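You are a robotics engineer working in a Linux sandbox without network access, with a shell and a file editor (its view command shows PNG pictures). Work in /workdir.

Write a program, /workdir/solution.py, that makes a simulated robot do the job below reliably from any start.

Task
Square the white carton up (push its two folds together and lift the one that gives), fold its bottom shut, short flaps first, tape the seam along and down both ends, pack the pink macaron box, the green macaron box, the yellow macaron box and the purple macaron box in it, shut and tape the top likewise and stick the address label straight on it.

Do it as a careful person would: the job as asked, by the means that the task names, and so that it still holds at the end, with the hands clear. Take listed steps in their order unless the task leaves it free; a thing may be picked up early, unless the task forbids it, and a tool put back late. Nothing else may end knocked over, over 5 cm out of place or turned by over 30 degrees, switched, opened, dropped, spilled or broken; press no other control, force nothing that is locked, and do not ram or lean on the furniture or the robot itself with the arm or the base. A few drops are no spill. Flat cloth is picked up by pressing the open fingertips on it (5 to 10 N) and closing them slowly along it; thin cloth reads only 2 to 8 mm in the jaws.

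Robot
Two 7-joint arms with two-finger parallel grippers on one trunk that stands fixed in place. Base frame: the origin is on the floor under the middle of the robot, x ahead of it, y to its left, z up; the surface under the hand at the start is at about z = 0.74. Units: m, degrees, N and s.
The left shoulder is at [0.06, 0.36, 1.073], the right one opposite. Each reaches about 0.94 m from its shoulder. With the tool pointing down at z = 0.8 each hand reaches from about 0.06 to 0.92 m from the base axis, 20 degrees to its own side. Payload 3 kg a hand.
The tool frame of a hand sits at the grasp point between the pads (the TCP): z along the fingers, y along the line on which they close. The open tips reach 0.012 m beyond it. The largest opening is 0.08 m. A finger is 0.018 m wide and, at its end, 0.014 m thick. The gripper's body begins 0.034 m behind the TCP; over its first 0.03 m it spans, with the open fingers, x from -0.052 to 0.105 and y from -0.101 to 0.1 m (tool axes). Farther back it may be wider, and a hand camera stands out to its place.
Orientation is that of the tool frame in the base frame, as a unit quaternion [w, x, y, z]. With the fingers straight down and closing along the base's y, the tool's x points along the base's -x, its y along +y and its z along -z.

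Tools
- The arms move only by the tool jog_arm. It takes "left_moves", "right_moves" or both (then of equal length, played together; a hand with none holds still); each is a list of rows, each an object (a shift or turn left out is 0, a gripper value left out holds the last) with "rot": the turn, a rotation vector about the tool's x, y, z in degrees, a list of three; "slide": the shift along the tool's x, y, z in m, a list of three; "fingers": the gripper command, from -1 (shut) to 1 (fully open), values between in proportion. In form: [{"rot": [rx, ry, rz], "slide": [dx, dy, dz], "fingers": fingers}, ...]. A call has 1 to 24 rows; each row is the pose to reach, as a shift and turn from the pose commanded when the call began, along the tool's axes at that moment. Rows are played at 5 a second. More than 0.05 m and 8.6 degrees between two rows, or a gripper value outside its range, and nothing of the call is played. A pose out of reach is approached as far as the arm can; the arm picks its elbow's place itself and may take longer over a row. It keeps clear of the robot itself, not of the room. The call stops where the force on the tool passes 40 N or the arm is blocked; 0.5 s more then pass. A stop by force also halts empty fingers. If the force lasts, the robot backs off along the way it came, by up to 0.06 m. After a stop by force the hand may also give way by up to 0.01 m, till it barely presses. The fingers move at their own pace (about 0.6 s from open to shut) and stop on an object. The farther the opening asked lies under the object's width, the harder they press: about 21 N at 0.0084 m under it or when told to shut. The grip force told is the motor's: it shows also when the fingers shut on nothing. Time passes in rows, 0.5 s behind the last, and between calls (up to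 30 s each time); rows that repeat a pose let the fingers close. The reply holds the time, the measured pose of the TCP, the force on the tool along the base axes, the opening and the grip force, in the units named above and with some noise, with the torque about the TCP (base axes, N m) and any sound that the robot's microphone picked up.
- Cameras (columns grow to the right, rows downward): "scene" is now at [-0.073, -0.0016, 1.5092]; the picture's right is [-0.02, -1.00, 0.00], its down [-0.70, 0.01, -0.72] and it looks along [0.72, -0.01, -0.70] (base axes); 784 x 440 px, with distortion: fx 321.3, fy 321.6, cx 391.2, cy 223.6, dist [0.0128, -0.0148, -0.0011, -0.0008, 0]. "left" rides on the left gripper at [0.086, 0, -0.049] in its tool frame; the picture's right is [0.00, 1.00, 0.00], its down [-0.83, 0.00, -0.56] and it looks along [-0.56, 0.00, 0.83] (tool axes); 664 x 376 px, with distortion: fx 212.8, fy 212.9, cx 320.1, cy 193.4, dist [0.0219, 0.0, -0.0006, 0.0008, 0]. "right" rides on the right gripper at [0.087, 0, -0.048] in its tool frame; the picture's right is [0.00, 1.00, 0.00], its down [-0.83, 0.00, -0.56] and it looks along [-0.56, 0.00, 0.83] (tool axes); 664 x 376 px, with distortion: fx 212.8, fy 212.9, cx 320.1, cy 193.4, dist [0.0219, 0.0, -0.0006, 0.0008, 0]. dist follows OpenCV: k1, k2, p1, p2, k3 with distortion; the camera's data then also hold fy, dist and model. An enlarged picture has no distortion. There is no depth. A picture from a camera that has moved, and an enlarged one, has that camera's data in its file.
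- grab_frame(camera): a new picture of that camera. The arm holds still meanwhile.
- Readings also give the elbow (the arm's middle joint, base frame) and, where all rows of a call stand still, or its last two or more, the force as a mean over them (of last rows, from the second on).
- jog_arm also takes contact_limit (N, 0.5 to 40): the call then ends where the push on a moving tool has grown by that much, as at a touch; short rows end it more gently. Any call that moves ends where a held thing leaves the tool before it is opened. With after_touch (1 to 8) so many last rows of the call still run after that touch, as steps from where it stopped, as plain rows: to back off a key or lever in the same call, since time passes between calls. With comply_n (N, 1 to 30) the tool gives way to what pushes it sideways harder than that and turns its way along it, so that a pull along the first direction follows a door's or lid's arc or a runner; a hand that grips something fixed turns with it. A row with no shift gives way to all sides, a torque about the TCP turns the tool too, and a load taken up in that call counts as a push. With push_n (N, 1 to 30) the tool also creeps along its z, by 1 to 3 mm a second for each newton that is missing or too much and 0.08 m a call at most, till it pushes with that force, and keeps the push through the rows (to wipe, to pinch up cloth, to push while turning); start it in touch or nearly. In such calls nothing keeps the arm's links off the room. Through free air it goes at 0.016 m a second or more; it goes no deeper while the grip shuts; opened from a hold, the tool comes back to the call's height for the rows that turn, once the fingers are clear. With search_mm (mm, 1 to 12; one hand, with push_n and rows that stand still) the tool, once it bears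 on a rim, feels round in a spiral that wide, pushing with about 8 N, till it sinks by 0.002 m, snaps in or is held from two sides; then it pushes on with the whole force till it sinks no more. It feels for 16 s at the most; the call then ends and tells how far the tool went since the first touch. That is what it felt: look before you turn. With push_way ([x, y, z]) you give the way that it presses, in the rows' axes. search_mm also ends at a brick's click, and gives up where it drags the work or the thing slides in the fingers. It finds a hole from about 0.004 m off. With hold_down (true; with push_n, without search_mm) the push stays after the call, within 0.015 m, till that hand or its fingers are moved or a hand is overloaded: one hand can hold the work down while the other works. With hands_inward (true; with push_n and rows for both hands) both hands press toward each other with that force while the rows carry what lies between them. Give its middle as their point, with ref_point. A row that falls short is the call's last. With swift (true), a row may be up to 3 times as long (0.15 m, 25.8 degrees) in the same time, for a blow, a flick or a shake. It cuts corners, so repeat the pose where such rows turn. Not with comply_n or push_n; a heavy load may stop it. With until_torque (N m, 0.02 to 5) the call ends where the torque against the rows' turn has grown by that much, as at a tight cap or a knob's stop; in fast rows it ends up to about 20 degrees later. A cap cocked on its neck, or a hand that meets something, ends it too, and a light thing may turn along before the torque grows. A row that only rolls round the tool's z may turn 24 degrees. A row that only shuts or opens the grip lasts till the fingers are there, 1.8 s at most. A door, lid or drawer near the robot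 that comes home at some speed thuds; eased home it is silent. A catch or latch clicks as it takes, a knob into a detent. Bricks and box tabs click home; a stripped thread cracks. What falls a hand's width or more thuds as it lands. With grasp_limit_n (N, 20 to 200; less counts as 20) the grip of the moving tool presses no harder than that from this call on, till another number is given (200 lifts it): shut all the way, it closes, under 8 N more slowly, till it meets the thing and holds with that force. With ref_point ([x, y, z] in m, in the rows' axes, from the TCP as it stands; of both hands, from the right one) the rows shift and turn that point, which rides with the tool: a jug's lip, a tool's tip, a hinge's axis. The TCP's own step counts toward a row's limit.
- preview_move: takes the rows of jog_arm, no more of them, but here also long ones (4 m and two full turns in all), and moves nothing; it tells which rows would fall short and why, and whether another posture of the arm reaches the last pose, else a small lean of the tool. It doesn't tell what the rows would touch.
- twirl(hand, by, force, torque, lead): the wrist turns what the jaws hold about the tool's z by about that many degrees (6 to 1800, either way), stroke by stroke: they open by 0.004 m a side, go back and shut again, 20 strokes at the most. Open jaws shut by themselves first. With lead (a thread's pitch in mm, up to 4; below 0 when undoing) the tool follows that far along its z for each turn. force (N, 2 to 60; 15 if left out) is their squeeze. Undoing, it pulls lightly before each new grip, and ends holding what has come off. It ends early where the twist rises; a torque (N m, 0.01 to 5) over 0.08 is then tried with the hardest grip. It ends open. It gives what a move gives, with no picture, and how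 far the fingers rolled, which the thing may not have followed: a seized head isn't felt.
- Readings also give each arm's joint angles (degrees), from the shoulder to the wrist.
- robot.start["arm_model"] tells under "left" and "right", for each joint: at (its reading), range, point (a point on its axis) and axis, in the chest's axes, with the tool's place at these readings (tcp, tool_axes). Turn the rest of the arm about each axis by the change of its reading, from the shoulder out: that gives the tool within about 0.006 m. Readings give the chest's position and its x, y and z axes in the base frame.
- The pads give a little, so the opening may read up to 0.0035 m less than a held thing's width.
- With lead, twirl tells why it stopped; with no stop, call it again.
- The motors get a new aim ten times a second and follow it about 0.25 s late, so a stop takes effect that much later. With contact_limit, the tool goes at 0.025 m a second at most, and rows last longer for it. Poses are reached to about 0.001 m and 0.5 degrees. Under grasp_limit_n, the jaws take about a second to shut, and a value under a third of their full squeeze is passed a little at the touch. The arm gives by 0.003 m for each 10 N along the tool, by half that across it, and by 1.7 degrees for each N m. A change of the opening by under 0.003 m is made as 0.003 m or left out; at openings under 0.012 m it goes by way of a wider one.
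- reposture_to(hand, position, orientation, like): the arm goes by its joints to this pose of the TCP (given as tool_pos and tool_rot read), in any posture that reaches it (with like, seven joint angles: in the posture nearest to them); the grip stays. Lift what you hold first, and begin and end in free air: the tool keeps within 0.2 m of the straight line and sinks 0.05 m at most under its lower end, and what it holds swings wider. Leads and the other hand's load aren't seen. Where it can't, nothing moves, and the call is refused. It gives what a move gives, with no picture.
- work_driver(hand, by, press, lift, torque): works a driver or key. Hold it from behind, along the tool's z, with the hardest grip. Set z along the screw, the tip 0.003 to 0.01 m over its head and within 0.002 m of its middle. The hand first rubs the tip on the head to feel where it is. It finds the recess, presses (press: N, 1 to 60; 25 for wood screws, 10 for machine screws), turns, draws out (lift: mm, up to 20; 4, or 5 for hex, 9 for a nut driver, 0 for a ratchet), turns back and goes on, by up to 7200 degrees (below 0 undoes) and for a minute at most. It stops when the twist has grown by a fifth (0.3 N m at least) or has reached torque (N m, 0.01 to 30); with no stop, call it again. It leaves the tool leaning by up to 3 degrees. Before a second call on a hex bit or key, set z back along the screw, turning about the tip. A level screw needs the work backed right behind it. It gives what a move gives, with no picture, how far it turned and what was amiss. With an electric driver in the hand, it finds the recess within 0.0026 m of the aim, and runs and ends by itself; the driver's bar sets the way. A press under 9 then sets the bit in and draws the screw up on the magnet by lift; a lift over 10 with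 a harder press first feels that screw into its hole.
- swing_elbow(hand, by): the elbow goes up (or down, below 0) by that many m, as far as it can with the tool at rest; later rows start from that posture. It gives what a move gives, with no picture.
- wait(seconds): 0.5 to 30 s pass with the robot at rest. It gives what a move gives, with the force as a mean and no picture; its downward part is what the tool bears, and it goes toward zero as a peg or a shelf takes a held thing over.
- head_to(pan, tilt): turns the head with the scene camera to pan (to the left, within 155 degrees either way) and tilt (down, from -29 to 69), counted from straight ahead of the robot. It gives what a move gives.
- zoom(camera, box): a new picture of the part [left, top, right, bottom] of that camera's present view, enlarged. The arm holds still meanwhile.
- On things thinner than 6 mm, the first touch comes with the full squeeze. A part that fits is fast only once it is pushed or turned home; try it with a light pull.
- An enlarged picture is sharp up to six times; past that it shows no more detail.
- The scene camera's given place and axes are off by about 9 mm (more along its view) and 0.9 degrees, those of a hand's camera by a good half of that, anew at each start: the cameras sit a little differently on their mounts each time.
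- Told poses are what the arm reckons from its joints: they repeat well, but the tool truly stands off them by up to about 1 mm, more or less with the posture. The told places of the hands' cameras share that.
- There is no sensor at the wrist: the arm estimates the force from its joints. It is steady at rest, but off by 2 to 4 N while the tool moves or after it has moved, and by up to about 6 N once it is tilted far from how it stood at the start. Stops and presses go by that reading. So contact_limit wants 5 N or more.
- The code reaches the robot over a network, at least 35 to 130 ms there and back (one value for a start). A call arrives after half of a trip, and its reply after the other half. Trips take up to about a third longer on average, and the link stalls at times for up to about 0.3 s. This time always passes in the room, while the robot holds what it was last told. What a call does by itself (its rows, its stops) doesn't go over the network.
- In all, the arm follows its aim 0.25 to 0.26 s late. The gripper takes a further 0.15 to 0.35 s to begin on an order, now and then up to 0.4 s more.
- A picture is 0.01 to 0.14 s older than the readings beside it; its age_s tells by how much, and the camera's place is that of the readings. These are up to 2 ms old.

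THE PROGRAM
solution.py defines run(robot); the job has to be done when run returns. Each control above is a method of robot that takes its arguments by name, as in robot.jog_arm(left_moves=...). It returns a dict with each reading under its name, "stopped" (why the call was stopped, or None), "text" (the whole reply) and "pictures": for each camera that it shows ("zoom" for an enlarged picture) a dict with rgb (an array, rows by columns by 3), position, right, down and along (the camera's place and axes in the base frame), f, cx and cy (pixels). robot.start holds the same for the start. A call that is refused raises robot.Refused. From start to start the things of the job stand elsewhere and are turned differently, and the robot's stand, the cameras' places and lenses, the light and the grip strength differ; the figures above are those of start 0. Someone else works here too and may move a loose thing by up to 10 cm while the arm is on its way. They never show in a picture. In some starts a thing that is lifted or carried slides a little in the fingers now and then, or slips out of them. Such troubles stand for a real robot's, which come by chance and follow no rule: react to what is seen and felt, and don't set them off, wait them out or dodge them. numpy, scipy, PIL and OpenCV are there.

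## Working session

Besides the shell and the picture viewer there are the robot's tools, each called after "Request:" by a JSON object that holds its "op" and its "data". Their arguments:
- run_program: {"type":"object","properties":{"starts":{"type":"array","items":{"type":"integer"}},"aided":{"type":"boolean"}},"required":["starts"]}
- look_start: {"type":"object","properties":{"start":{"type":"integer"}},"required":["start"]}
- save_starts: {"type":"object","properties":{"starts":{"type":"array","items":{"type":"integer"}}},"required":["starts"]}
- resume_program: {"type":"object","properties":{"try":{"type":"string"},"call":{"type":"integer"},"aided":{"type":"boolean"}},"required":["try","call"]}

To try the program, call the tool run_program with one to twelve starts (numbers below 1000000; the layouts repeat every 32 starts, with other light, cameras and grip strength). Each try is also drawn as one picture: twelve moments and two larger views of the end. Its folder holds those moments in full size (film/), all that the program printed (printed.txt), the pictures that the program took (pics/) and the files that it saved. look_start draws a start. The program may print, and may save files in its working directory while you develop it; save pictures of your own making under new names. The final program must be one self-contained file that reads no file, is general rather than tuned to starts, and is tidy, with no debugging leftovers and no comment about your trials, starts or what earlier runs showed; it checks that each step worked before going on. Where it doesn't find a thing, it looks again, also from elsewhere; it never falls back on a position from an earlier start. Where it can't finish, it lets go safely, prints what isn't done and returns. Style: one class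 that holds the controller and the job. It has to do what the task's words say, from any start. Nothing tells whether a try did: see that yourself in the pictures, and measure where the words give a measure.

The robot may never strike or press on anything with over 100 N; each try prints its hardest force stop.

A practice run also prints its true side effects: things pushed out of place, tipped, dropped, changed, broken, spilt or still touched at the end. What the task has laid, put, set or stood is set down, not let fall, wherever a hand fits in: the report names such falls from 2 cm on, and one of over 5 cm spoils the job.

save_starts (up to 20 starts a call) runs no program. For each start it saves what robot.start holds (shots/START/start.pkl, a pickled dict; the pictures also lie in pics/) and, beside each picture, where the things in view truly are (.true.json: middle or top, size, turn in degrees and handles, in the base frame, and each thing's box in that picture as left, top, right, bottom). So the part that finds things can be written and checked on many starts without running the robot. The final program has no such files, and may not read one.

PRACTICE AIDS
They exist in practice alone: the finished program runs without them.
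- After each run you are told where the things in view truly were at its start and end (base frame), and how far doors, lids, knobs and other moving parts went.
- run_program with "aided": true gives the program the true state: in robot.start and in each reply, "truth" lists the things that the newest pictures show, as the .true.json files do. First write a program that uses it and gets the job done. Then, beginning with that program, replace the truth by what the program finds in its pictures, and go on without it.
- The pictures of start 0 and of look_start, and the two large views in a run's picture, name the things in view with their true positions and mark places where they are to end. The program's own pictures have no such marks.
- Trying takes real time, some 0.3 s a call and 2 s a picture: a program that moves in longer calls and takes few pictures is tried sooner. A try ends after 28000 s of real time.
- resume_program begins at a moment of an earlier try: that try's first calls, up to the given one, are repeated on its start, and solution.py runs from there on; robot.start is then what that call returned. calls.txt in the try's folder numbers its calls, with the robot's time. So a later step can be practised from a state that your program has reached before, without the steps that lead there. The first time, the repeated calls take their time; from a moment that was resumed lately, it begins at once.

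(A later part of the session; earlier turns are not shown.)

```bash
cd /workdir/dev; cat geo.py see.py; cat x7.py; cat dbg.py
```

```text
# A solid is a list of blocks (centre, axes, half sizes). A state begins with x, y and yaw.

def set_down(state, blocks):
    """The solid made of blocks (centre, yaw, size) that are given in a thing's own level frame."""
    frame = turn(Z, state[2])
    return [(vec(*state[:2], TABLE) + frame @ centre, turn(Z, state[2] + yaw), vec(*size) / 2) for centre, yaw, size in blocks]


def flat_solid(state):
    """The upper face of the flat carton: a short and a long panel, each with its two flaps."""
    blocks = []
    for middle, length, height in ((LENGTH / 2, WIDTH, HEIGHT - 2 * CARD), (-WIDTH / 2, LENGTH, HEIGHT)):
        blocks.append(((0, middle, 0.0126), 0, (height, length + CARD, 0)))
        blocks += [((side * (height + FLAP) / 2, middle, 0.0126), 0, (FLAP, length - 2 * SLOT, 0)) for side in (-1, 1)]
    solid = set_down(state, blocks)
    slope, crease = turn(heading(state[2]), -2), solid[0][0] - solid[0][1][:, 1] * WIDTH / 2
    return [(crease + slope @ (centre - crease), slope @ axes, half) for centre, axes, half in solid[:3]] + solid[3:]


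def carton_solid(state, rim):
    """The standing carton. Its state goes on with its skew and the angles of its two short and two long flaps."""
    along, across, solid = heading(state[2]), heading(state[2] + 90 + state[3]), []
    walls = [(across, along * side * END_HINGE, WIDTH, rim - CARD) for side in (-1, 1)]
    walls += [(along, across * side * SIDE_HINGE, LENGTH, rim) for side in (-1, 1)]
    for (run, offset, length, level), angle in zip(walls, state[4:]):
        foot, outward = vec(*state[:2], 0) + offset, unit(offset - run * (offset @ run))
        to_edge = Z * cos(angle) - outward * sin(angle)
        solid.append((foot + Z * (TABLE + level) / 2, np.column_stack([run, outward, Z]), vec(length + CARD, CARD, level - TABLE) / 2))
        solid.append((foot + Z * level + to_edge * FLAP / 2, np.column_stack([run, np.cross(to_edge, run), to_edge]),
                      vec(length - 2 * SLOT, CARD, FLAP) / 2))
    return solid


def box_solid(state):
    """A box. If it lies on something, its state goes on with its height over the table, its pitch and its roll."""
    lift, pitch, roll = state[3:] if len(state) > 3 else (0, 0, 0)
    return [(vec(*state[:2], TABLE + BOX[2] / 2 + lift), turn(Z, state[2]) @ turn(Y, pitch) @ turn(X, roll), BOX / 2)]


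def gun_solid(state):
    """The red parts of the tape gun: its handle, and the hub of its roll."""
    hub = [((0.034, 0.0105, 0.054), yaw, (0.0724, 0.0194, 0)) for yaw in range(0, 180, 30)]
    return set_down(state, [(HANDLE_MIDDLE + Z * (GUN_LEVEL - TABLE), 0, HANDLE), *hub])


def overturned_gun_solid(state):
    """What shows red of a gun that lies with its side plate up: the handle, and a sliver of the hub."""
    (centre, axes, half), sliver = set_down(state, [((-0.094, -HANDLE_MIDDLE[1], 0.0215), 0, (0.114, *HANDLE[1:])),
                                                    ((0.036, -0.0325, 0.05), 0, (0.052, 0.016, 0))])
    return [(centre, axes @ turn(Y, -3), half), sliver]


def label_solid(state):
    return set_down(state, [((0, 0, LABEL_LEVEL - TABLE), 0, (LABEL_LENGTH + 0.0025, LABEL_WIDTH + 0.0015, 0))])


# For each loose thing: its solid, its colour, the yaws it may have, and how wide a gap the print on it leaves in that colour.
LOOKS = {'flat': (flat_solid, 'white', range(-40, 41, 8), 0), 'gun': (gun_solid, 'red', range(-60, 61, 8), 0),
         'label': (label_solid, 'paper', range(-50, 51, 10), 0.02),
         **{name: (box_solid, name, range(-90, 90, 10), 0.06) for name in BOXES}}


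def grid(x_reach, y_reach, step):
    return np.array([(x, y, 0) for x in np.arange(-x_reach, x_reach + 1e-6, step) for y in np.arange(-y_reach, y_reach + 1e-6, step)])


def displaced(pose, change):
    """A pose (position, axes) after a shift and a turn, in degrees, about the origin."""
    rotation = Rotation.from_rotvec(np.radians(change[3:])).as_matrix()
    return rotation @ pose[0] + change[:3], rotation @ pose[1]


def first_hits(solid, eye, points):
    """How far beyond each point the ray from the eye first meets the solid."""
    centres, axes, halves = map(np.array, zip(*solid))
    ranges = np.linalg.norm(points - eye, axis=1)
    rays = np.einsum('pi,bij->pbj', (points - eye) / ranges[:, None], axes) + 1e-12
    middle, margin = np.einsum('bi,bij->bj', centres - eye, axes) / rays, (halves + 1e-5) / np.abs(rays)
    entering, leaving = (middle - margin).max(axis=2), (middle + margin).min(axis=2)
    return np.where(entering < leaving, entering, np.inf).min(axis=1) - ranges


def on_blocks(solid, owners, spots):
    centres, axes, halves = (np.array(column)[owners] for column in zip(*solid))
    return centres + np.einsum('pij,pj->pi', axes, spots * halves)


def contour(solid, eye, spacing):
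    """Samples of the solid's outline as seen from the eye: their block, spot on it, direction and outward direction."""
    samples = []
    for owner, (_, axes, half) in enumerate(solid):
        for axis in range(3):
            count = int(2 * half[axis] / spacing + 0.4)
            corners = [(u, v) for u in (1, -1)[:1 + (half[axis - 2] > 0)] for v in (1, -1)[:1 + (half[axis - 1] > 0)]]
            samples += [(owner, np.roll([(2 * index + 1) / count - 1, *corner], axis), axes[:, axis])
                        for index in range(count) for corner in corners]
    owners, spots, runs = map(np.array, zip(*samples))
    points = on_blocks(solid, owners, spots)
    outward = np.cross(runs, points - eye)
    outward /= np.linalg.norm(outward, axis=1, keepdims=True) + 1e-12
    outward *= np.sign(np.sum(outward * (points - on_blocks(solid, owners, 0 * spots)), axis=1, keepdims=True))
    inner, outer, farther = (first_hits(solid, eye, points + outward * step) for step in (-0.0003, 0.0003, 0.005))
    seen = (np.abs(inner) < 0.004) & (outer > 0.03) & (farther > 0.03)
    return owners[seen], spots[seen], runs[seen], outward[seen]


def tones(rgb):
    """Each pixel's hue, as the log of red and of blue over green, and its brightness; both balanced on the wood."""
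    smooth = cv2.GaussianBlur(rgb.astype(np.float32), (0, 0), 0.6) + 6
    hue, brightness = np.log(smooth[..., ::2] / smooth[..., 1:2]) - np.float32(ROOM_LIGHT), smooth.mean(axis=2)
    wood = np.linalg.norm(hue - HUES['wood'], axis=2) < 0.12
    if wood.mean() < 0.03:
        return np.dstack([hue, brightness / np.median(brightness)])
    return np.dstack([hue - np.median(hue[wood], axis=0) + np.float32(HUES['wood']), brightness / np.median(brightness[wood])])


def likeness(tone, colour):
    """How surely pixels are of one colour rather than of the others, from 0 to 1. Paper is a bright white."""
    if colour == 'paper':
        return likeness(tone, 'white') * np.clip((tone[..., 2] - 0.8) / 0.4, 0, 1)
    closeness = {name: np.exp(-np.linalg.norm(tone[..., :2] - np.float32(hue), axis=-1) / 0.04) for name, hue in HUES.items()}
    return closeness[colour] / sum(closeness.values())


def sample(image, pixels):
    """The image's values at an array of pixels; NaN outside."""
    flat = pixels.reshape(-1, 2).astype(np.float32)
    rows = np.resize(flat, (len(flat) // 1024 + 1, 1024, 2))
    values = cv2.remap(image, rows, None, cv2.INTER_LINEAR, borderValue=(np.nan,) * 3)
    return values.reshape(-1, *image.shape[2:])[:len(flat)].reshape(pixels.shape[:-1] + image.shape[2:])

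    # ------------------------------------------------------------------ cameras

    def set_up_cameras(self):
        """Notes how each camera is said to sit: on its hand's tool frame, or in the base frame."""
        self.mounts, self.corrections = {}, {camera: np.zeros(6) for camera in CAMERAS}
        for camera in CAMERAS:
            self.note_mount(camera, self.robot.start['pictures'][camera])

    def note_mount(self, camera, view):
        origin, base = self.carrier(camera)
        axes = np.column_stack([view['right'], view['down'], view['along']])
        self.mounts[camera] = dict(place=base.T @ (view['position'] - origin), axes=base.T @ axes, f=view['f'],
                                   middle=vec(view['cx'], view['cy']), size=vec(*view['rgb'].shape[1::-1]))

    def carrier(self, camera):
        return self.measured(camera) if camera in HANDS else (np.zeros(3), np.eye(3))

    def picture(self, camera, points=None):
        """An undistorted picture, enlarged on the given points."""
        mount, (origin, base) = self.mounts[camera], self.carrier(camera)
        low, high = np.zeros(2), mount['size']
        if points is not None:
            local = ((points - origin) @ base - mount['place']) @ mount['axes']
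            pixels = mount['f'] * local[:, :2] / np.maximum(local[:, 2:], 0.01) + mount['middle']
            low = np.clip(pixels.min(axis=0), 0, mount['size'] - 60)
            high = np.clip(pixels.max(axis=0), low + 60, mount['size'])
        view = self.call('zoom', camera=camera, box=[int(edge) for edge in (*low, *high)])['pictures']['zoom']
        return dict(view, camera=camera, tones=tones(view['rgb']))

    def eye(self, view):
        """Where the camera truly was, and its axes."""
        correction, axes = self.corrections[view['camera']], np.column_stack([view['right'], view['down'], view['along']])
        return view['position'] + axes @ correction[:3], axes @ Rotation.from_rotvec(np.radians(correction[3:])).as_matrix()

    def project(self, view, points):
        position, axes = self.eye(view)
        local = (points - position) @ axes
        return view['f'] * local[..., :2] / np.maximum(local[..., 2:], 0.005) + (view['cx'], view['cy'])

    def colour_at(self, view, colour, points):
        return np.nan_to_num(likeness(sample(view['tones'], self.project(view, points)), colour))

    def search(self, model, colour, state, views, shifts, yaws, step, fill=0.0):
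        """The state, among shifts and yaws, whose outline best parts a colour from its surroundings."""
        maps = []
        for view in views:
            pixel = np.linalg.norm(model(state)[0][0] - view['position']) / view['f']
            size = 2 * int(min(fill / pixel, 120) / 2) + 1
            filled = cv2.morphologyEx(likeness(view['tones'], colour), cv2.MORPH_CLOSE, np.ones((size, size), np.uint8))
            maps.append(cv2.GaussianBlur(filled, (0, 0), 0.3 * step / pixel))
        best = -np.inf, state
        for yaw in yaws:
            turned = vec(*state[:2], yaw, *state[3:])
            solid, contrasts = model(turned), []
            for view, colour_map in zip(views, maps):
                owners, spots, _, outward = contour(solid, self.eye(view)[0], 0.015)
                points = on_blocks(solid, owners, spots) + shifts[:, None]
                inside, outside = (sample(colour_map, self.project(view, points + outward * side * 0.7 * step)) for side in (-1, 1))
                contrasts.append(np.nan_to_num(inside - outside))
            scores = np.hstack(contrasts).mean(axis=1)
            if scores.max() > best[0]:
                turned[:2] += shifts[scores.argmax(), :2]
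                best = scores.max(), turned
        return best[1]

    def match_edges(self, solid, colour, view, reach):
        """For each outline sample in view, the strongest edge within reach that has the colour on its inner side."""
        position = self.eye(view)[0]
        owners, spots, runs, outward = contour(solid, position, 0.006)
        points = on_blocks(solid, owners, spots)
        pixels = self.project(view, points)
        tangents = self.project(view, points + runs * 0.001) - pixels
        tangents /= np.linalg.norm(tangents, axis=1, keepdims=True)
        normals = tangents[:, ::-1] * (1, -1)
        scale = np.sum((self.project(view, points + outward * 0.001) - pixels) * normals, axis=1) / 0.001
        normals, scale = normals * np.sign(scale)[:, None], np.abs(scale)
        shown = np.isfinite(sample(view['tones'], pixels)[:, 0])
        if not shown.any():
            return None
        owners, spots, pixels, tangents, normals, scale = (part[shown] for part in (owners, spots, pixels, tangents, normals, scale))
        width = np.maximum(reach * scale, 2)[:, None]
        steps = np.arange(-int(width.max()) - 4, int(width.max()) + 4.1, 0.5)
        lines = pixels[:, None] + normals[:, None] * steps[:, None]
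        profiles = np.mean([sample(view['tones'], lines + tangents[:, None] * aside) for aside in (-3, -1.5, 0, 1.5, 3)], axis=0)
        alike, inner, outer = likeness(profiles, colour), profiles[:, 3:-7], profiles[:, 7:-3]
        change = np.hypot(np.linalg.norm((outer - inner)[..., :2], axis=2), (outer - inner)[..., 2] / (outer + inner)[..., 2])
        strength, steps = np.nan_to_num(change * alike[:, :-10] * (1 - 0.5 * alike[:, 10:])), steps[5:-5]
        peaks = np.zeros_like(strength)
        peaks[:, 1:-1] = strength[:, 1:-1] * (change[:, 1:-1] >= np.maximum(change[:, :-2], change[:, 2:]))
        best = (np.minimum(peaks, 0.3) * np.exp(-(steps / width) ** 2) * (np.abs(steps) <= width)).argmax(axis=1)
        weights = np.clip(peaks[np.arange(len(best)), best] / 0.1 - 0.15, 0, 1) * (best > 0)
        return dict(view=view, owners=owners, spots=spots, normals=normals / scale[:, None], weights=weights,
                    found=pixels + normals * steps[best, None])

    def misfits(self, solid, match):
        """How far, in metres, the outline lies from the edges that were matched to it."""
        pixels = self.project(match['view'], on_blocks(solid, match['owners'], match['spots']))
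        return np.sum((pixels - match['found']) * match['normals'], axis=1)

    def fit(self, model, colour, guess, spread, views, reaches=(0.012, 0.006, 0.003, 0.002)):
        """Refines a state on the pictures' edges; also tells what share of the outline they bear out."""
        state, share = vec(*guess), 0.0
        for reach in reaches:
            matches = [match for view in views if (match := self.match_edges(model(state), colour, view, reach))]
            if not matches:
                return state, 0.0

            def residuals(deviations):
                solid = model(guess + deviations * spread)
                misfit = np.concatenate([self.misfits(solid, match) for match in matches]) / (0.25 * reach)
                return np.concatenate([weights * np.sign(misfit) * np.sqrt(np.log1p(misfit ** 2)), deviations])

            weights = np.concatenate([match['weights'] for match in matches])
            state = guess + spread * least_squares(residuals, (state - guess) / spread, method='lm', ftol=1e-4, xtol=1e-4).x
            solid = model(state)
            share = np.mean(weights * (np.abs(np.concatenate([self.misfits(solid, match) for match in matches])) < 0.0015))
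        return state, share

# injected drops: start -> list of (stage, function in the stack, nth matching jog call, share of its rows played first)
DROPS = {
 17: [('2', 'gun put_down', 2, .5), ('4', 'green lower_into_carton', 2, .45)],
 18: [('2', 'gun put_down', 2, .9), ('4', 'purple lower_into_carton', 2, .5)],
 19: [('6', 'gun put_down', 1, .9), ('4', 'purple lower_into_carton', 2, .75)],
 22: [('2', 'gun put_down', 2, .3), ('4', 'yellow lower_into_carton', 2, .5)],
 23: [('2', 'gun use_gun', 3, .2), ('4', 'pink lower_into_carton', 2, .5)],
 24: [('6', 'gun put_down', 2, .7), ('4', 'yellow lower_into_carton', 2, .8)],
 25: [('6', 'gun put_down', 1, .7), ('4', 'green lower_into_carton', 2, .6)],
 3: [('6', 'gun put_down', 2, .5), ('4', 'purple lower_into_carton', 2, .5)],
 6: [('6', 'gun put_down', 2, .5), ('4', 'purple lower_into_carton', 2, .7)],
}
class Exp(Logged):
    def call(s, control, **k):
        if control == 'jog_arm' and s.held:
            s.counts = getattr(s, 'counts', {}); hand = s.held['hand']; names = [f.function for f in inspect.stack(0)[1:14]]
            for d in DROPS.get(start_no() % 32, []):
                colour, f = d[1].split()
                if d[0] == s.stage and colour == s.held['name'] and f in names and hand + '_moves' in k:
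                    s.counts[d] = s.counts.get(d, 0) + 1
                    if s.counts[d] == d[2]:
                        rows = k[hand + '_moves']; rows = rows[:max(1, int(len(rows) * d[3]))]
                        log('INJECT', d); super().call('jog_arm', **{hand + '_moves': rows})
                        rep = super().call('jog_arm', **{hand + '_moves': [{'fingers': 1}] * 4})
                        return dict(rep, stopped='injected: the held thing left the tool')
        return super().call(control, **k)


# ======================================================================= development only
import inspect, os, pickle, time, traceback
np.set_printoptions(precision=4, suppress=True, linewidth=200)
T0 = time.time()
EDGES = [.5, .45, .4, .5, .5, .5, .45, .45, .45, .4, .45, .45, .4, .5, .4, .45, .5, .5, .45, .5, .35, .45, .45, .45, .45, .5, .5, .45, .5, .55, .45, .45]
BACKS = [.976, .896, .804, .944, .892, .98, .9, .916, .92, .844, .82, .896, .852, .944, .84, .876, .918, .988, .846, .948, .746, .846, .9, .9, .936, .9, .948, .916, .952, 1.0, .852, .908]
NAMES = dict({b: b + ' macaron box' for b in BOXES}, gun='red tape gun', label='address label')
def log(*a):
    with open('log.txt', 'a') as f: f.write(' '.join(str(x) for x in a) + '\n')
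def start_no(): return int(re.search(r'_start(\d+)', os.getcwd()).group(1))
def block(c, half, z0, z1):
    return np.array([c + vec(i * half[0], j * half[1], z) for i in (-1, 1) for j in (-1, 1) for z in (z0, z1)])
SIDES = [-.59, -.54, -.59, -.59, -.54, -.59, -.59, -.64, -.69, -.69, -.54, -.69, -.59, -.57, -.64, -.585, -.534, -.538, -.538, -.69, -.642, -.538, -.538, -.59, -.59, -.69, -.59, -.638, -.59, -.69, -.542, -.638]
class Logged(Packer):
    def __init__(s, robot):
        s.n = 0; s.truth = {}; s.fresh = {}; s.np = 0; s.stage = ''
        s.note(robot.start)
        if RESUME:
            robot.start.setdefault('pictures', {})
            s.set_up_cameras = lambda: None
        super().__init__(robot)
        if RESUME:
            s.__dict__.update(pickle.loads(RESUME[start_no()]))
            log('resumed at', s.stage, s.n)
    def note(s, rep):
        if rep.get('truth'): s.fresh = {t['name']: t for t in rep['truth']}; s.truth.update(s.fresh)
    def where(s):
        st = [f'{f.function}:{f.lineno}' for f in inspect.stack(0)[2:9] if f.function not in ('move', 'move_one', 'move_both', 'call', 'set_fingers', 'run', 'go', 'picture', '<listcomp>', 'views_of')]
        return '<'.join(st[:2])
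    def call(s, control, **k):
        s.n += 1
        rep = super().call(control, **k); s.note(rep)
        if control not in ('zoom', 'grab_frame'):
            open('full.txt', 'a').write('#%d %s\n%s\n' % (s.n, s.where(), rep['text']))
            hands = [h for h in HANDS if h + '_moves' in k or k.get('hand') == h] or HANDS
            out = ['#%d t%.0f %s %s' % (s.n, s.readings['time'], s.where(), '' if control == 'jog_arm' else control)]
            for h in HANDS:
                F = s.force(h)
                if h in hands: out.append('%s%s F%s o%.0f' % (h[0].upper(), np.round(s.measured(h)[0] * 1000).astype(int), np.round(F).astype(int), s.opening(h) * 1000))
                elif np.linalg.norm(F) > 6: out.append('%s F%s' % (h[0], np.round(F).astype(int)))
            if s.held and s.held['name'] == 'gun': out.append('T%s' % np.round(s.readings['right_torque'], 1)); out.append(s.gun_truth())
            out += re.findall(r'heard:.*', rep['text'])
            if rep['stopped']: out.append('STOP ' + rep['stopped'][:110]); open('stops.txt', 'a').write('#%d %s\n' % (s.n, rep['text']))
            for b in BOXES:
                t = s.fresh.get(NAMES[b])
                for h in HANDS:
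                    if t and .03 < s.opening(h) < .06 and np.linalg.norm(t['centre'] - s.measured(h)[0]) < .06: out.append('%s%s t%.0f' % (b, np.round(s.measured(h)[1].T @ (t['centre'] - s.measured(h)[0]) * 1000).astype(int), t['tilt']))
            log(re.sub(r'\[ +', '[', re.sub(' +', ' ', ' '.join(out))), '|', s.ct())
        return rep
    def note_arrival(s, hand, position, axes):
        ok = super().note_arrival(hand, position, axes); lag = s.measured(hand)[0] - position
        if np.linalg.norm(lag) > .003 + .0004 * np.linalg.norm(s.force(hand)): log('  LAG', hand, np.round(lag * 1000), 'F%.0f' % np.linalg.norm(s.force(hand)), 'resync' * (s.aim[hand][0] is not position))
        return ok
    def gun_truth(s):
        t = s.fresh.get('red tape gun')
        if not t: return ''
        p, M = s.measured(RIGHT)
        return 'g%.0f gun%s t%s' % (s.readings['right_gripper_force'], np.round((M.T @ (vec(*t['centre']) - p) - s.held['pose'][0]) * 1000).astype(int), t.get('tilt'))
    def ct(s):
        out = []
        for n, t in s.fresh.items():
            if n == 'white carton inside': out.append('in%s y%.0f' % (np.round(vec(*t.get('top', t.get('centre'))) * 1000).astype(int), t['yaw']))
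            elif n.startswith('white carton ') and abs(t['now']) > 2.5: out.append(''.join(w[0] for w in n.split()[2:]) + '%.0f' % t['now'])
        return ' '.join(sorted(out))
    def picture(s, camera, points=None):
        v = super().picture(camera, points); s.np += 1
        os.makedirs('views', exist_ok=True)
        d = dict(v, tones=None, corrections=dict(s.corrections), held=s.held, rgb=cv2.imencode('.png', v['rgb'])[1], truth=dict(s.truth), fresh=dict(s.fresh), where=s.where(), stage=s.stage, n=s.n, tag=getattr(s, 'tag', ''),
                 hands={h: (*s.measured(h), s.opening(h)) for h in HANDS}, guess=(s.centre, s.yaw, s.rim), mounts=s.mounts, things=dict(s.things))
        pickle.dump(d, open('views/%03d_%s.pkl' % (s.n, camera), 'wb'))
        return v
    KEEP = 'n truth things table_edge table_back table_side centre yaw rim held corrections mounts stage unpacked gun_home fallen'.split()
    def save(s, name):
        s.stage = name
        pickle.dump({k: getattr(s, k) for k in s.KEEP if hasattr(s, k)}, open('state_%s.pkl' % name, 'wb'))
        log('=== stage', name, 'after call', s.n, 't=%.0f wall=%.0f' % (s.readings['time'], time.time() - T0))
    def steps(s):
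        def wrapped(i, f):
            def go():
                s.save(str(i))
                try: f()
                except Exception: log(traceback.format_exc()[-700:]); raise
                if i == LAST: s.save(str(i + 1))
            return go
        first = int(s.stage) if s.stage else 0
        return [(n, wrapped(i, f)) for i, (n, f) in enumerate(super().steps())][first:LAST + 1]
    def true_thing(s, name):
        T = s.truth
        if name == 'flat':
            i = T['white carton inside']; a = heading(i['yaw'])
            if 'white carton' in s.fresh: c = vec(*T['white carton']['centre']) + a * .08
            else: c = vec(*i['top']) + np.cross(Z, a) * .05 + a * .08
            return c * [1, 1, 0], wrap(i['yaw'] + 90, 180)
        t = T[NAMES[name]]
        return vec(*t['centre']) * [1, 1, 0], wrap(t['yaw'] + 90, 180) if name == 'label' else t['yaw']
    def true_carton(s):
        T = s.fresh; i = T['white carton inside']; a = heading(i['yaw']); p = vec(*i['top']) * [1, 1, 0]
        th = [T[k]['now'] if 'back' not in k else 180 - T[k]['now'] for k in ('white carton left wall', 'white carton right wall', 'white carton back wall') if k in T]
        th = th[0] if th else 90
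        m = np.cross(Z, a) * (1 if s.rim == RIM_BOTTOM_UP else -1)
        if 'white carton' in T: m = np.cross(Z, a) * np.sign(np.cross(Z, a) @ (p - T['white carton']['centre']))
        return p + .08 * (a * cos(th) + m * (sin(th) - 1)), wrap(i['yaw'] - 20, 180) + 20, th
    def err(s, name):
        try:
            if name != 'flat' and NAMES[name] not in s.fresh: return 'no truth'
            c, y = s.true_thing(name); e = s.things[name]
            return 'err %s %.0f' % (np.round((e[0] - c)[:2] * 1000).astype(int), wrap(e[1] - y, 180))
        except KeyError: return 'no truth'
    def locate(s, *a, **k):
        r = super().locate(*a, **k); s.shares = getattr(s, 'shares', [])[-3:] + [r]; return r
    def look_for(s, name, *a):
        r = super().look_for(name, *a); flat = s.shares[-1][1]; s.shares[-1] = r
        if name in s.fallen and r[1] > .25: log('   fallen', np.round(r[0], 3), '%.2f (flat %.2f)' % (r[1], flat), s.fresh.get(NAMES[name]))
        return r
    def sight(s, name, cameras, least):
        s.tag = 'sight ' + name; old = s.things[name]; ok = super().sight(name, cameras, least)
        log('  sight', name, cameras, ok, '%.2f' % s.shares[-1][1], 'moved', np.round((s.things[name][0] - old[0])[:2] * 1000).astype(int), s.err(name)); return ok
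    def scan_table(s, names):
        s.tag = 'scan'; N = list(names); super().scan_table(names); s.fresh = dict(s.truth)
        log('  scan', ' | '.join('%s %s %.0f %s' % (n, np.round(s.things[n][0][:2], 3), s.things[n][1], s.err(n)) for n in N), 'edge', s.table_edge, s.table_back, s.table_side)
    def calibrate(s):
        s.tag = 'calib'; ok = super().calibrate()
        log('  calib', ok, (np.array(list(s.corrections.values())) * ([1000] * 3 + [1] * 3)).round(1).tolist()); return ok
    def find_carton(s, short, long):
        s.tag = 'carton %d %d' % (short, long); old = s.centre, s.yaw; ok = super().find_carton(short, long)
        st, sh = max(s.shares[-2:], key=lambda f: f[1])
        try: c, yaw, th = s.true_carton(); e = 'err %s %.1f' % (np.round((st[:2] - c[:2]) * 1000).astype(int), wrap(st[2] - yaw, 180))
        except KeyError: e = ''
        log('  carton', ok, '%.2f' % sh, np.round(st[3:]).astype(int), 'moved', np.round((s.centre - old[0])[:2] * 1000).astype(int), round(s.yaw - old[1]), e)
        return ok
    def seen_in_fingers(s):
        s.tag = 'held ' + s.held['name']; st, sh = super().seen_in_fingers()
        log('  held', np.round(st[[2, 4]] * [1000, 1], 1), '%.2f' % sh); return st, sh
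    def colour_share(s, views, colour, points):
        r = super().colour_share(views, colour, points); log('  share', colour, '%.3f' % r); return r
    def views_of(s, centre, reach, *a):
        if reach == (0.1, 0.1): s.tag = 'label in hand'
        return super().views_of(centre, reach, *a)
    def find_stripe(s, views, place, slope):
        r = super().find_stripe(views, place, slope); st, sh = s.shares[-1]; t = s.fresh.get('address label')
        log('  stripe', r, '%.2f' % sh, np.round((st[:2] - place[:2]) * 1000), t and (t['centre'], wrap(t['yaw'] + 90 - s.yaw, 180), t['tilt'])); return r
def run(robot):
    CLASS(robot).run()
```

```bash
cd /workdir/runs; for s in 210; do echo == $s; grep -n -A60 "INJECT" 047_start$s/log.txt | cut -c1-230 | head -90; done
```

```text
== 210
147:INJECT ('2', 'gun put_down', 2, 0.9)
148-#173 t300 put_down:763<use_gun:1251 l F[3 0 14] R[638 -249 884] F[0 0 -4] o22 T[-0. 0.2 0.1] g35 gun[0 1 -2] t1 | bbf90 bw92 fbf90 in[544  18 926] y169 lbf90 lw88
149-#174 t302 put_down:763<use_gun:1251 l F[3 0 13] R[637 -250 884] F[0 0 1] o80 T[-0.2 -0.1 0.1] g0 gun[-12 -73 96] t149 heard: thud | bbf90 bw92 fbf90 in[544  18 926] y169 lbf90 lw88
150-  LAG right [-1.  0. 19.] F1 resync
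151-#175 t307 park:387<tape_seam:1274 L[538 279 1125] F[0 0 0] o80 R[541 -280 1130] F[0 -1 0] o80 | bbf90 bw92 fbf90 in[544  18 926] y169 lbf90 lw88
152-  LAG left [-2. -1. -5.] F0 
153-  carton True 0.50 [-1 91 94 88 91] moved [2 0] 0 err [ 1 -1] -0.9
154-  share tape 0.971
155-  share tape 0.965
156-   fallen [  0.659  -0.28  -16.735] 0.40 (flat 0.33) {'name': 'red tape gun', 'centre': [0.654, -0.307, 0.782], 'size': [0.307, 0.125, 0.058], 'yaw': -17.0, 'tilt': 149, 'foot_top_z': [0.715, 0.849], 'handles': [[0.569, -0.266
157-  sight gun ['scene'] False 0.40 moved [0 0] err [-17  57] 14
158-#182 t313 scan_table:563<scan_table:1770 L[548 378 1115] F[1 -1 0] o80 R[550 -381 1120] F[0 1 -2] o80 | bbf90 bw92 fbf90 in[544  18 926] y169 lbf90 rbf90 rw88
159-  LAG left [-2. -2. -5.] F1 
160-#185 t316 park:387<scan_table:566 L[538 278 1125] F[0 0 0] o80 R[540 -281 1130] F[0 -1 0] o80 | bbf90 bw92 fbf90 in[544  18 926] y169 lbf90 lw88 rw88
161-  LAG left [-2. -2. -5.] F1 
162-   fallen [  0.651  -0.313 -16.884   0.      0.    180.   ] 0.27 (flat 0.27) {'name': 'red tape gun', 'centre': [0.654, -0.307, 0.782], 'size': [0.307, 0.125, 0.058], 'yaw': -17.0, 'tilt': 149, 'foot_top_z': [0.715, 0.849], 'h
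163-   fallen [  0.661  -0.288 -19.87 ] 0.28 (flat 0.26) {'name': 'red tape gun', 'centre': [0.654, -0.307, 0.782], 'size': [0.307, 0.125, 0.058], 'yaw': -17.0, 'tilt': 149, 'foot_top_z': [0.715, 0.849], 'handles': [[0.569, -0.266
164-#188 t326 scan_table:563<scan_table:1770 L[678 298 1116] F[0 0 0] o80 R[680 -300 1121] F[-1 0 0] o80 | bbf90 bw92 fbf90 in[544  18 926] y169 lbf90 lw88 rbf90
165-  LAG left [-3. -2. -4.] F0 
166-#191 t329 park:387<scan_table:566 L[540 278 1124] F[-1 0 1] o80 R[541 -280 1130] F[0 0 0] o80 | bbf90 bw92 fbf90 in[544  18 926] y169 lbf90 lw88
167-  LAG left [ 0. -2. -6.] F1 
168-   fallen [  0.662  -0.298 -10.263   0.      0.    180.   ] 0.29 (flat 0.29) {'name': 'red tape gun', 'centre': [0.654, -0.307, 0.782], 'size': [0.307, 0.125, 0.058], 'yaw': -17.0, 'tilt': 149, 'foot_top_z': [0.715, 0.849], 'h
169-#194 t342 scan_table:563<scan_table:1770 L[619 398 1115] F[1 0 0] o80 R[621 -400 1120] F[-1 0 -1] o80 | bbf90 bw92 fbf90 in[544  18 926] y169 lbf90 rbf90
170-  LAG left [-1. -2. -5.] F1 
171-#197 t344 park:387<scan_table:566 L[539 278 1124] F[-1 1 1] o80 R[541 -280 1130] F[0 -1 -1] o80 | bbf90 bw92 fbf90 in[544  18 926] y169 lbf90 lw88
172-  LAG left [-1. -2. -6.] F1 
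173-   fallen [  0.662  -0.298 -10.182   0.      0.    180.   ] 0.32 (flat 0.32) {'name': 'red tape gun', 'centre': [0.654, -0.307, 0.782], 'size': [0.307, 0.125, 0.058], 'yaw': -17.0, 'tilt': 149, 'foot_top_z': [0.715, 0.849], 'h
174-   fallen [  0.658  -0.315 -16.555   0.      0.    180.   ] 0.36 (flat 0.36) {'name': 'red tape gun', 'centre': [0.654, -0.307, 0.782], 'size': [0.307, 0.125, 0.058], 'yaw': -17.0, 'tilt': 149, 'foot_top_z': [0.715, 0.849], 'h
175-  scan gun [ 0.658 -0.315] -17 err [ 4 -8] 0 edge 0.4480000000000002 0.8480000000000002 -0.5379999999999997
176-#198 t359 turn_gun_over:1075<take_gun:1104 R[537 -261 873] F[0 -2 0] o42 | bbf90 bw92 fbf90 in[544  18 926] y169 lbf90 lw88
177-   fallen [  0.677  -0.3   -13.192   0.      0.    180.   ] 0.35 (flat 0.35) {'name': 'red tape gun', 'centre': [0.654, -0.307, 0.782], 'size': [0.307, 0.125, 0.058], 'yaw': -17.0, 'tilt': 149, 'foot_top_z': [0.715, 0.849], 'h
178-  sight gun ['right'] False 0.35 moved [0 0] err [ 4 -8] 0
179-#200 t365 park:387<has_moved:595 R[540 -281 1130] F[-1 -1 0] o80 | bbf90 bw92 fbf90 in[544  18 926] y169 lbf90 lw88
180-#203 t368 scan_table:563<scan_table:1770 L[549 378 1114] F[-1 -1 0] o80 R[551 -381 1120] F[0 0 0] o80 | bbf90 bw92 fbf90 in[544  18 926] y169 lbf90 rbf90 rw88
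181-  LAG left [-1. -2. -6.] F1 
182-#206 t371 park:387<scan_table:566 L[538 278 1125] F[-1 2 1] o80 R[540 -281 1130] F[-1 -1 0] o80 | bbf90 bw92 fbf90 in[544  18 926] y169 lbf90 lw88 rw88
183-  LAG left [-2. -2. -5.] F2 
184-   fallen [  0.484  -0.263 163.974] 0.42 (flat 0.29) {'name': 'red tape gun', 'centre': [0.654, -0.307, 0.782], 'size': [0.307, 0.125, 0.058], 'yaw': -17.0, 'tilt': 149, 'foot_top_z': [0.715, 0.849], 'handles': [[0.569, -0.266
185-   fallen [  0.662  -0.299 -10.4     0.      0.    180.   ] 0.31 (flat 0.31) {'name': 'red tape gun', 'centre': [0.654, -0.307, 0.782], 'size': [0.307, 0.125, 0.058], 'yaw': -17.0, 'tilt': 149, 'foot_top_z': [0.715, 0.849], 'h
186-#209 t383 scan_table:563<scan_table:1770 L[679 298 1114] F[1 0 0] o80 R[681 -300 1119] F[0 -1 -1] o80 | bbf90 bw92 fbf90 in[544  18 926] y169 lbf90 lw88 rbf90
187-  LAG left [-1. -2. -6.] F1 
188-#212 t385 park:387<scan_table:566 L[540 278 1124] F[0 0 0] o80 R[541 -280 1130] F[-1 0 -1] o80 | bbf90 bw92 fbf90 in[544  18 926] y169 lbf90 lw88
189-  LAG left [-0. -2. -6.] F0 
190-   fallen [  0.663  -0.298 -10.206   0.      0.    180.   ] 0.26 (flat 0.26) {'name': 'red tape gun', 'centre': [0.654, -0.307, 0.782], 'size': [0.307, 0.125, 0.058], 'yaw': -17.0, 'tilt': 149, 'foot_top_z': [0.715, 0.849], 'h
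191-#215 t398 scan_table:563<scan_table:1770 L[619 398 1115] F[0 -1 1] o80 R[622 -400 1119] F[0 0 0] o80 | bbf90 bw92 fbf90 in[544  18 926] y169 lbf90 rbf90
192-  LAG left [-1. -2. -5.] F2 
193-#218 t401 park:387<scan_table:566 L[540 279 1125] F[1 0 0] o80 R[541 -281 1129] F[-1 -1 -1] o80 | bbf90 bw92 fbf90 in[544  18 926] y169 lbf90 lw88
194-  LAG left [-0. -1. -5.] F1 
195-   fallen [  0.663  -0.299 -10.312   0.      0.    180.   ] 0.29 (flat 0.29) {'name': 'red tape gun', 'centre': [0.654, -0.307, 0.782], 'size': [0.307, 0.125, 0.058], 'yaw': -17.0, 'tilt': 149, 'foot_top_z': [0.715, 0.849], 'h
196-   fallen [  0.662  -0.307 -13.268   0.      0.    180.   ] 0.28 (flat 0.28) {'name': 'red tape gun', 'centre': [0.654, -0.307, 0.782], 'size': [0.307, 0.125, 0.058], 'yaw': -17.0, 'tilt': 149, 'foot_top_z': [0.715, 0.849], 'h
197-  scan gun [ 0.484 -0.263] 164 err [-170   44] 1 edge 0.4480000000000002 0.8480000000000002 -0.5379999999999997
198-#219 t413 take_gun:1113<tidy_gun:1261 R[540 -280 1131] F[0 -1 -1] o60 | bbf90 bw92 fbf90 in[544  18 926] y169 lbf90 lw88
199-#220 t414 park:387<take_gun:1114 R[540 -280 1131] F[0 -1 -1] o80 | bbf90 bw92 fbf90 in[544  18 926] y169 lbf90 lw88
200-   fallen [  0.482  -0.226 162.789   0.      0.    180.   ] 0.49 (flat 0.49) {'name': 'red tape gun', 'centre': [0.654, -0.307, 0.782], 'size': [0.307, 0.125, 0.058], 'yaw': -17.0, 'tilt': 149, 'foot_top_z': [0.715, 0.849], 'h
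201-  sight gun ['scene'] False 0.49 moved [0 0] err [-170   44] 1
202-#224 t418 scan_table:563<scan_table:1770 L[549 378 1115] F[1 -1 0] o80 R[551 -380 1120] F[0 0 1] o80 | bbf90 bw92 fbf90 in[544  18 926] y169 lbf90 rbf90 rw88
203-  LAG left [-1. -2. -5.] F1 
204-#227 t421 park:387<scan_table:566 L[539 278 1125] F[0 0 -1] o80 R[541 -280 1130] F[0 -2 -1] o80 | bbf90 bw92 fbf90 in[544  18 926] y169 lbf90 lw88 rw88
205-  LAG left [-1. -2. -5.] F1 
206-   fallen [  0.484  -0.262 163.797] 0.41 (flat 0.29) {'name': 'red tape gun', 'centre': [0.654, -0.307, 0.782], 'size': [0.307, 0.125, 0.058], 'yaw': -17.0, 'tilt': 149, 'foot_top_z': [0.715, 0.849], 'handles': [[0.569, -0.266
207-   fallen [  0.663  -0.299 -10.604   0.      0.    180.   ] 0.31 (flat 0.31) {'name': 'red tape gun', 'centre': [0.654, -0.307, 0.782], 'size': [0.307, 0.125, 0.058], 'yaw': -17.0, 'tilt': 149, 'foot_top_z': [0.715, 0.849], 'h
```

```bash
cd /workdir/runs; for s in 209 214 195 198 217; do echo == $s; grep -n -E "INJECT|swing_gun|turn_gun_over|fallen|Runtime" 047_start$s/log.txt | cut -c1-200 | head -16; done
```

```text
== 209
143:INJECT ('2', 'gun put_down', 2, 0.5)
154:   fallen [  0.661  -0.27   47.125   0.      0.    180.   ] 0.62 (flat 0.62) {'name': 'red tape gun', 'centre': [0.658, -0.264, 0.767], 'size': [0.307, 0.125, 0.058], 'yaw': 51.0, 'tilt': 176, 'fo
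156:#174 t316 turn_gun_over:1075<take_gun:1104 R[558 -356 872] F[0 0 0] o42 | bbf90 bw92 fbf90 in[589  28 926] y170 lbf90 lw88 rbf90 rw88
157:   fallen [  0.667  -0.256  49.485   0.      0.    180.   ] 0.71 (flat 0.71) {'name': 'red tape gun', 'centre': [0.658, -0.264, 0.767], 'size': [0.307, 0.125, 0.058], 'yaw': 51.0, 'tilt': 176, 'fo
161:   fallen [  0.661  -0.27   47.071   0.      0.    180.   ] 0.64 (flat 0.64) {'name': 'red tape gun', 'centre': [0.658, -0.264, 0.767], 'size': [0.307, 0.125, 0.058], 'yaw': 51.0, 'tilt': 176, 'fo
163:#179 t325 turn_gun_over:1075<take_gun:1104 R[558 -356 872] F[1 0 0] o42 | bbf90 bw92 fbf90 in[589  28 926] y170 lbf90 lw88 rbf90 rw88
164:   fallen [  0.667  -0.255  49.469   0.      0.    180.   ] 0.72 (flat 0.72) {'name': 'red tape gun', 'centre': [0.658, -0.264, 0.767], 'size': [0.307, 0.125, 0.058], 'yaw': 51.0, 'tilt': 176, 'fo
168:   fallen [  0.661  -0.27   46.993   0.      0.    180.   ] 0.63 (flat 0.63) {'name': 'red tape gun', 'centre': [0.658, -0.264, 0.767], 'size': [0.307, 0.125, 0.058], 'yaw': 51.0, 'tilt': 176, 'fo
170:#184 t334 turn_gun_over:1075<take_gun:1104 R[558 -356 872] F[2 0 -1] o42 | bbf90 bw92 fbf90 in[589  28 926] y170 lbf90 lw88 rbf90 rw88
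171:   fallen [  0.661  -0.263  49.507   0.      0.    180.   ] 0.76 (flat 0.76) {'name': 'red tape gun', 'centre': [0.658, -0.264, 0.767], 'size': [0.307, 0.125, 0.058], 'yaw': 51.0, 'tilt': 176, 'fo
173:#186 t336 turn_gun_over:1077<take_gun:1104 R[561 -354 807] F[1 -1 1] o42 | bbf90 bw92 fbf90 in[589  28 926] y170 lbf90 rbf90 rw88
174:#187 t338 turn_gun_over:1078<take_gun:1104 R[562 -354 797] F[0 0 2] o42 STOP stopped in row 1 (right hand): the force on the tool changed by as much as was asked; the commanded pose now l | bbf90 
176:#188 t340 take_hold:699<turn_gun_over:1079 R[562 -354 797] F[1 0 -1] o0 | bbf90 bw92 fbf90 in[589  28 926] y170 lbf90 rbf90 rw88
179:   fallen [  0.661  -0.269  47.164   0.      0.    180.   ] 0.63 (flat 0.63) {'name': 'red tape gun', 'centre': [0.658, -0.264, 0.767], 'size': [0.307, 0.125, 0.058], 'yaw': 51.0, 'tilt': 176, 'fo
181:#192 t349 turn_gun_over:1075<take_gun:1104 R[558 -356 873] F[2 1 0] o44 | bbf90 bw92 fbf90 in[589  28 926] y170 lbf90 lw88 rbf90 rw88
182:   fallen [  0.668  -0.255  49.473   0.      0.    180.   ] 0.72 (flat 0.72) {'name': 'red tape gun', 'centre': [0.658, -0.264, 0.767], 'size': [0.307, 0.125, 0.058], 'yaw': 51.0, 'tilt': 176, 'fo
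== 214
142:INJECT ('2', 'gun put_down', 2, 0.3)
152:   fallen [ 0.674 -0.216 11.379] 0.92 (flat 0.92) {'name': 'red tape gun', 'centre': [0.67, -0.215, 0.769], 'size': [0.307, 0.125, 0.058], 'yaw': 11.0, 'tilt': 0, 'foot_top_z': [0.74, 0.798], 'han
222:INJECT ('4', 'yellow lower_into_carton', 2, 0.5)
229:   fallen [  0.68   -0.223 -55.779] 0.32 (flat 0.32) {'name': 'yellow macaron box', 'centre': [0.674, -0.207, 0.82], 'size': [0.138, 0.047, 0.045], 'yaw': 45.0, 'tilt': 88, 'foot_top_z': [0.789, 0
233:   fallen [ 0.712 -0.221 45.299  0.023 -1.717  4.247] 0.31 (flat 0.17) {'name': 'yellow macaron box', 'centre': [0.674, -0.207, 0.82], 'size': [0.138, 0.047, 0.045], 'yaw': 45.0, 'tilt': 88, 'foot
246:   fallen [ 0.679 -0.209 45.513  0.056 -5.706 -3.212] 1.00 (flat 0.48) {'name': 'yellow macaron box', 'centre': [0.674, -0.207, 0.82], 'size': [0.138, 0.047, 0.045], 'yaw': 45.0, 'tilt': 88, 'foot
249:   fallen [ 0.679 -0.204 45.111  0.053 -5.352 -2.073] 0.84 (flat 0.42) {'name': 'yellow macaron box', 'centre': [0.674, -0.207, 0.82], 'size': [0.138, 0.047, 0.045], 'yaw': 45.0, 'tilt': 88, 'foot
341:   fallen [ 0.671 -0.215 11.211] 0.93 (flat 0.93) {'name': 'red tape gun', 'centre': [0.669, -0.214, 0.769], 'size': [0.307, 0.125, 0.058], 'yaw': 11.0, 'tilt': 0, 'foot_top_z': [0.74, 0.798], 'ha
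424:   fallen [ 0.674 -0.216 11.442] 0.93 (flat 0.93) {'name': 'red tape gun', 'centre': [0.67, -0.214, 0.769], 'size': [0.307, 0.125, 0.058], 'yaw': 11.0, 'tilt': 0, 'foot_top_z': [0.74, 0.798], 'han
== 195
321:INJECT ('4', 'purple lower_into_carton', 2, 0.5)
332:   fallen [  0.854  -0.149 -61.713] 0.39 (flat 0.39) {'name': 'purple macaron box', 'centre': [0.851, -0.147, 0.763], 'size': [0.138, 0.047, 0.045], 'yaw': 119.0, 'tilt': 90, 'foot_top_z': [0.74, 
335:   fallen [  0.853  -0.148 -61.509] 0.42 (flat 0.42) {'name': 'purple macaron box', 'centre': [0.851, -0.147, 0.763], 'size': [0.138, 0.047, 0.045], 'yaw': 119.0, 'tilt': 90, 'foot_top_z': [0.74, 
338:   fallen [  0.854  -0.148 -61.652] 0.37 (flat 0.37) {'name': 'purple macaron box', 'centre': [0.851, -0.147, 0.763], 'size': [0.138, 0.047, 0.045], 'yaw': 119.0, 'tilt': 90, 'foot_top_z': [0.74, 
346:   fallen [  0.853  -0.15  -61.036] 0.84 (flat 0.84) {'name': 'purple macaron box', 'centre': [0.851, -0.147, 0.763], 'size': [0.138, 0.047, 0.045], 'yaw': 119.0, 'tilt': 90, 'foot_top_z': [0.74, 
349:   fallen [  0.852  -0.147 -61.212] 0.86 (flat 0.86) {'name': 'purple macaron box', 'centre': [0.851, -0.147, 0.763], 'size': [0.138, 0.047, 0.045], 'yaw': 119.0, 'tilt': 90, 'foot_top_z': [0.74, 
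481:INJECT ('6', 'gun put_down', 2, 0.5)
492:   fallen [  0.678  -0.265 -13.404] 0.99 (flat 0.99) {'name': 'red tape gun', 'centre': [0.677, -0.262, 0.769], 'size': [0.307, 0.125, 0.058], 'yaw': -13.0, 'tilt': 0, 'foot_top_z': [0.74, 0.798],
495:   fallen [  0.676  -0.263 -13.708] 1.00 (flat 1.00) {'name': 'red tape gun', 'centre': [0.677, -0.262, 0.769], 'size': [0.307, 0.125, 0.058], 'yaw': -13.0, 'tilt': 0, 'foot_top_z': [0.74, 0.798],
511:   fallen [ 0.715 -0.252  0.79 ] 0.96 (flat 0.96) {'name': 'red tape gun', 'centre': [0.714, -0.249, 0.769], 'size': [0.307, 0.125, 0.058], 'yaw': 1.0, 'tilt': 0, 'foot_top_z': [0.74, 0.798], 'han
== 198
247:INJECT ('4', 'purple lower_into_carton', 2, 0.7)
355:INJECT ('6', 'gun put_down', 2, 0.5)
365:   fallen [  0.665  -0.328   2.261   0.      0.    180.   ] 0.35 (flat 0.35) {'name': 'red tape gun', 'centre': [0.666, -0.32, 0.786], 'size': [0.307, 0.125, 0.058], 'yaw': -3.0, 'tilt': 90, 'foot
369:   fallen [ 0.668 -0.308 -5.069] 0.35 (flat 0.35) {'name': 'red tape gun', 'centre': [0.666, -0.32, 0.786], 'size': [0.307, 0.125, 0.058], 'yaw': -3.0, 'tilt': 90, 'foot_top_z': [0.706, 0.865], 'h
370:   fallen [  0.663  -0.341  -3.678   0.      0.    180.   ] 0.36 (flat 0.36) {'name': 'red tape gun', 'centre': [0.666, -0.32, 0.786], 'size': [0.307, 0.125, 0.058], 'yaw': -3.0, 'tilt': 90, 'foot
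373:   fallen [   0.492   -0.301 -181.971    0.       0.     180.   ] 0.28 (flat 0.28) {'name': 'red tape gun', 'centre': [0.666, -0.32, 0.786], 'size': [0.307, 0.125, 0.058], 'yaw': -3.0, 'tilt': 90,
374:   fallen [  0.669  -0.341  -2.504   0.      0.    180.   ] 0.31 (flat 0.31) {'name': 'red tape gun', 'centre': [0.666, -0.32, 0.786], 'size': [0.307, 0.125, 0.058], 'yaw': -3.0, 'tilt': 90, 'foot
377:   fallen [ 0.659 -0.308 -5.262] 0.28 (flat 0.26) {'name': 'red tape gun', 'centre': [0.666, -0.32, 0.786], 'size': [0.307, 0.125, 0.058], 'yaw': -3.0, 'tilt': 90, 'foot_top_z': [0.706, 0.865], 'h
378:   fallen [  0.665  -0.329   1.118   0.      0.    180.   ] 0.31 (flat 0.31) {'name': 'red tape gun', 'centre': [0.666, -0.32, 0.786], 'size': [0.307, 0.125, 0.058], 'yaw': -3.0, 'tilt': 90, 'foot
380:#411 t811 turn_gun_over:1075<take_gun:1104 R[533 -317 873] F[1 2 2] o42 | bbf90 btf90 bw92 ftf90 in[548  12 748] y-13 ltf90 rbf90 rtf90 rw88
381:   fallen [  0.666  -0.331  -2.768   0.      0.    180.   ] 0.36 (flat 0.36) {'name': 'red tape gun', 'centre': [0.666, -0.32, 0.786], 'size': [0.307, 0.125, 0.058], 'yaw': -3.0, 'tilt': 90, 'foot
386:   fallen [   0.48    -0.291 -186.821    0.       0.     180.   ] 0.33 (flat 0.33) {'name': 'red tape gun', 'centre': [0.666, -0.32, 0.786], 'size': [0.307, 0.125, 0.058], 'yaw': -3.0, 'tilt': 90,
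387:   fallen [   0.487   -0.325 -184.987] 0.30 (flat 0.24) {'name': 'red tape gun', 'centre': [0.666, -0.32, 0.786], 'size': [0.307, 0.125, 0.058], 'yaw': -3.0, 'tilt': 90, 'foot_top_z': [0.706, 0.86
390:   fallen [   0.492   -0.3   -182.227    0.       0.     180.   ] 0.29 (flat 0.29) {'name': 'red tape gun', 'centre': [0.666, -0.32, 0.786], 'size': [0.307, 0.125, 0.058], 'yaw': -3.0, 'tilt': 90,
393:   fallen [ 0.659 -0.307 -4.128] 0.27 (flat 0.23) {'name': 'red tape gun', 'centre': [0.666, -0.32, 0.786], 'size': [0.307, 0.125, 0.058], 'yaw': -3.0, 'tilt': 90, 'foot_top_z': [0.706, 0.865], 'h
394:   fallen [  0.665  -0.33    1.184   0.      0.    180.   ] 0.30 (flat 0.30) {'name': 'red tape gun', 'centre': [0.666, -0.32, 0.786], 'size': [0.307, 0.125, 0.058], 'yaw': -3.0, 'tilt': 90, 'foot
== 217
215:INJECT ('4', 'green lower_into_carton', 2, 0.6)
222:   fallen [ 0.689  0.203 -0.307] 0.96 (flat 0.96) {'name': 'green macaron box', 'centre': [0.69, 0.201, 0.763], 'size': [0.138, 0.047, 0.045], 'yaw': -2.0, 'tilt': 90, 'foot_top_z': [0.74, 0.787]}
225:   fallen [ 0.689  0.202 -1.515] 0.97 (flat 0.97) {'name': 'green macaron box', 'centre': [0.69, 0.201, 0.763], 'size': [0.138, 0.047, 0.045], 'yaw': -2.0, 'tilt': 90, 'foot_top_z': [0.74, 0.787]}
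401:INJECT ('6', 'gun put_down', 1, 0.7)
412:   fallen [  0.645  -0.147  -2.707   0.      0.    180.   ] 0.79 (flat 0.79) {'name': 'red tape gun', 'centre': [0.643, -0.146, 0.768], 'size': [0.307, 0.125, 0.058], 'yaw': -3.0, 'tilt': 177, 'fo
414:#437 t777 turn_gun_over:1075<take_gun:1104 R[513 -125 873] F[0 0 -2] o42 | bbf90 btf90 bw92 ftf90 in[583   2 748] y-12 lbf90 ltf90 lw88 rbf90 rtf90
415:   fallen [  0.653  -0.147  -3.365   0.      0.    180.   ] 0.78 (flat 0.78) {'name': 'red tape gun', 'centre': [0.643, -0.146, 0.768], 'size': [0.307, 0.125, 0.058], 'yaw': -3.0, 'tilt': 177, 'fo
417:#439 t779 turn_gun_over:1077<take_gun:1104 R[521 -123 820] F[1 0 0] o42 STOP stopped in row 2 (right hand): the force on the tool passed its limit at 40 N (the readings are from after the | bbf90 
419:#440 t780 turn_gun_over:1077<take_gun:1104 L[540 280 1130] F[0 -1 0] o80 R[522 -122 818] F[-1 0 0] o42 STOP stopped in row 3 (right hand): the force on the tool changed by as much as was asked; th
422:    self.turn_gun_over()
424:  File "solution.py", line 1077, in turn_gun_over
434:    raise RuntimeError(trouble)
435:RuntimeError: stopped in row 3 (right hand): the force on the tool changed by as much as was asked; the commanded pose now lies on the row's line, as far along as the tool got
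```

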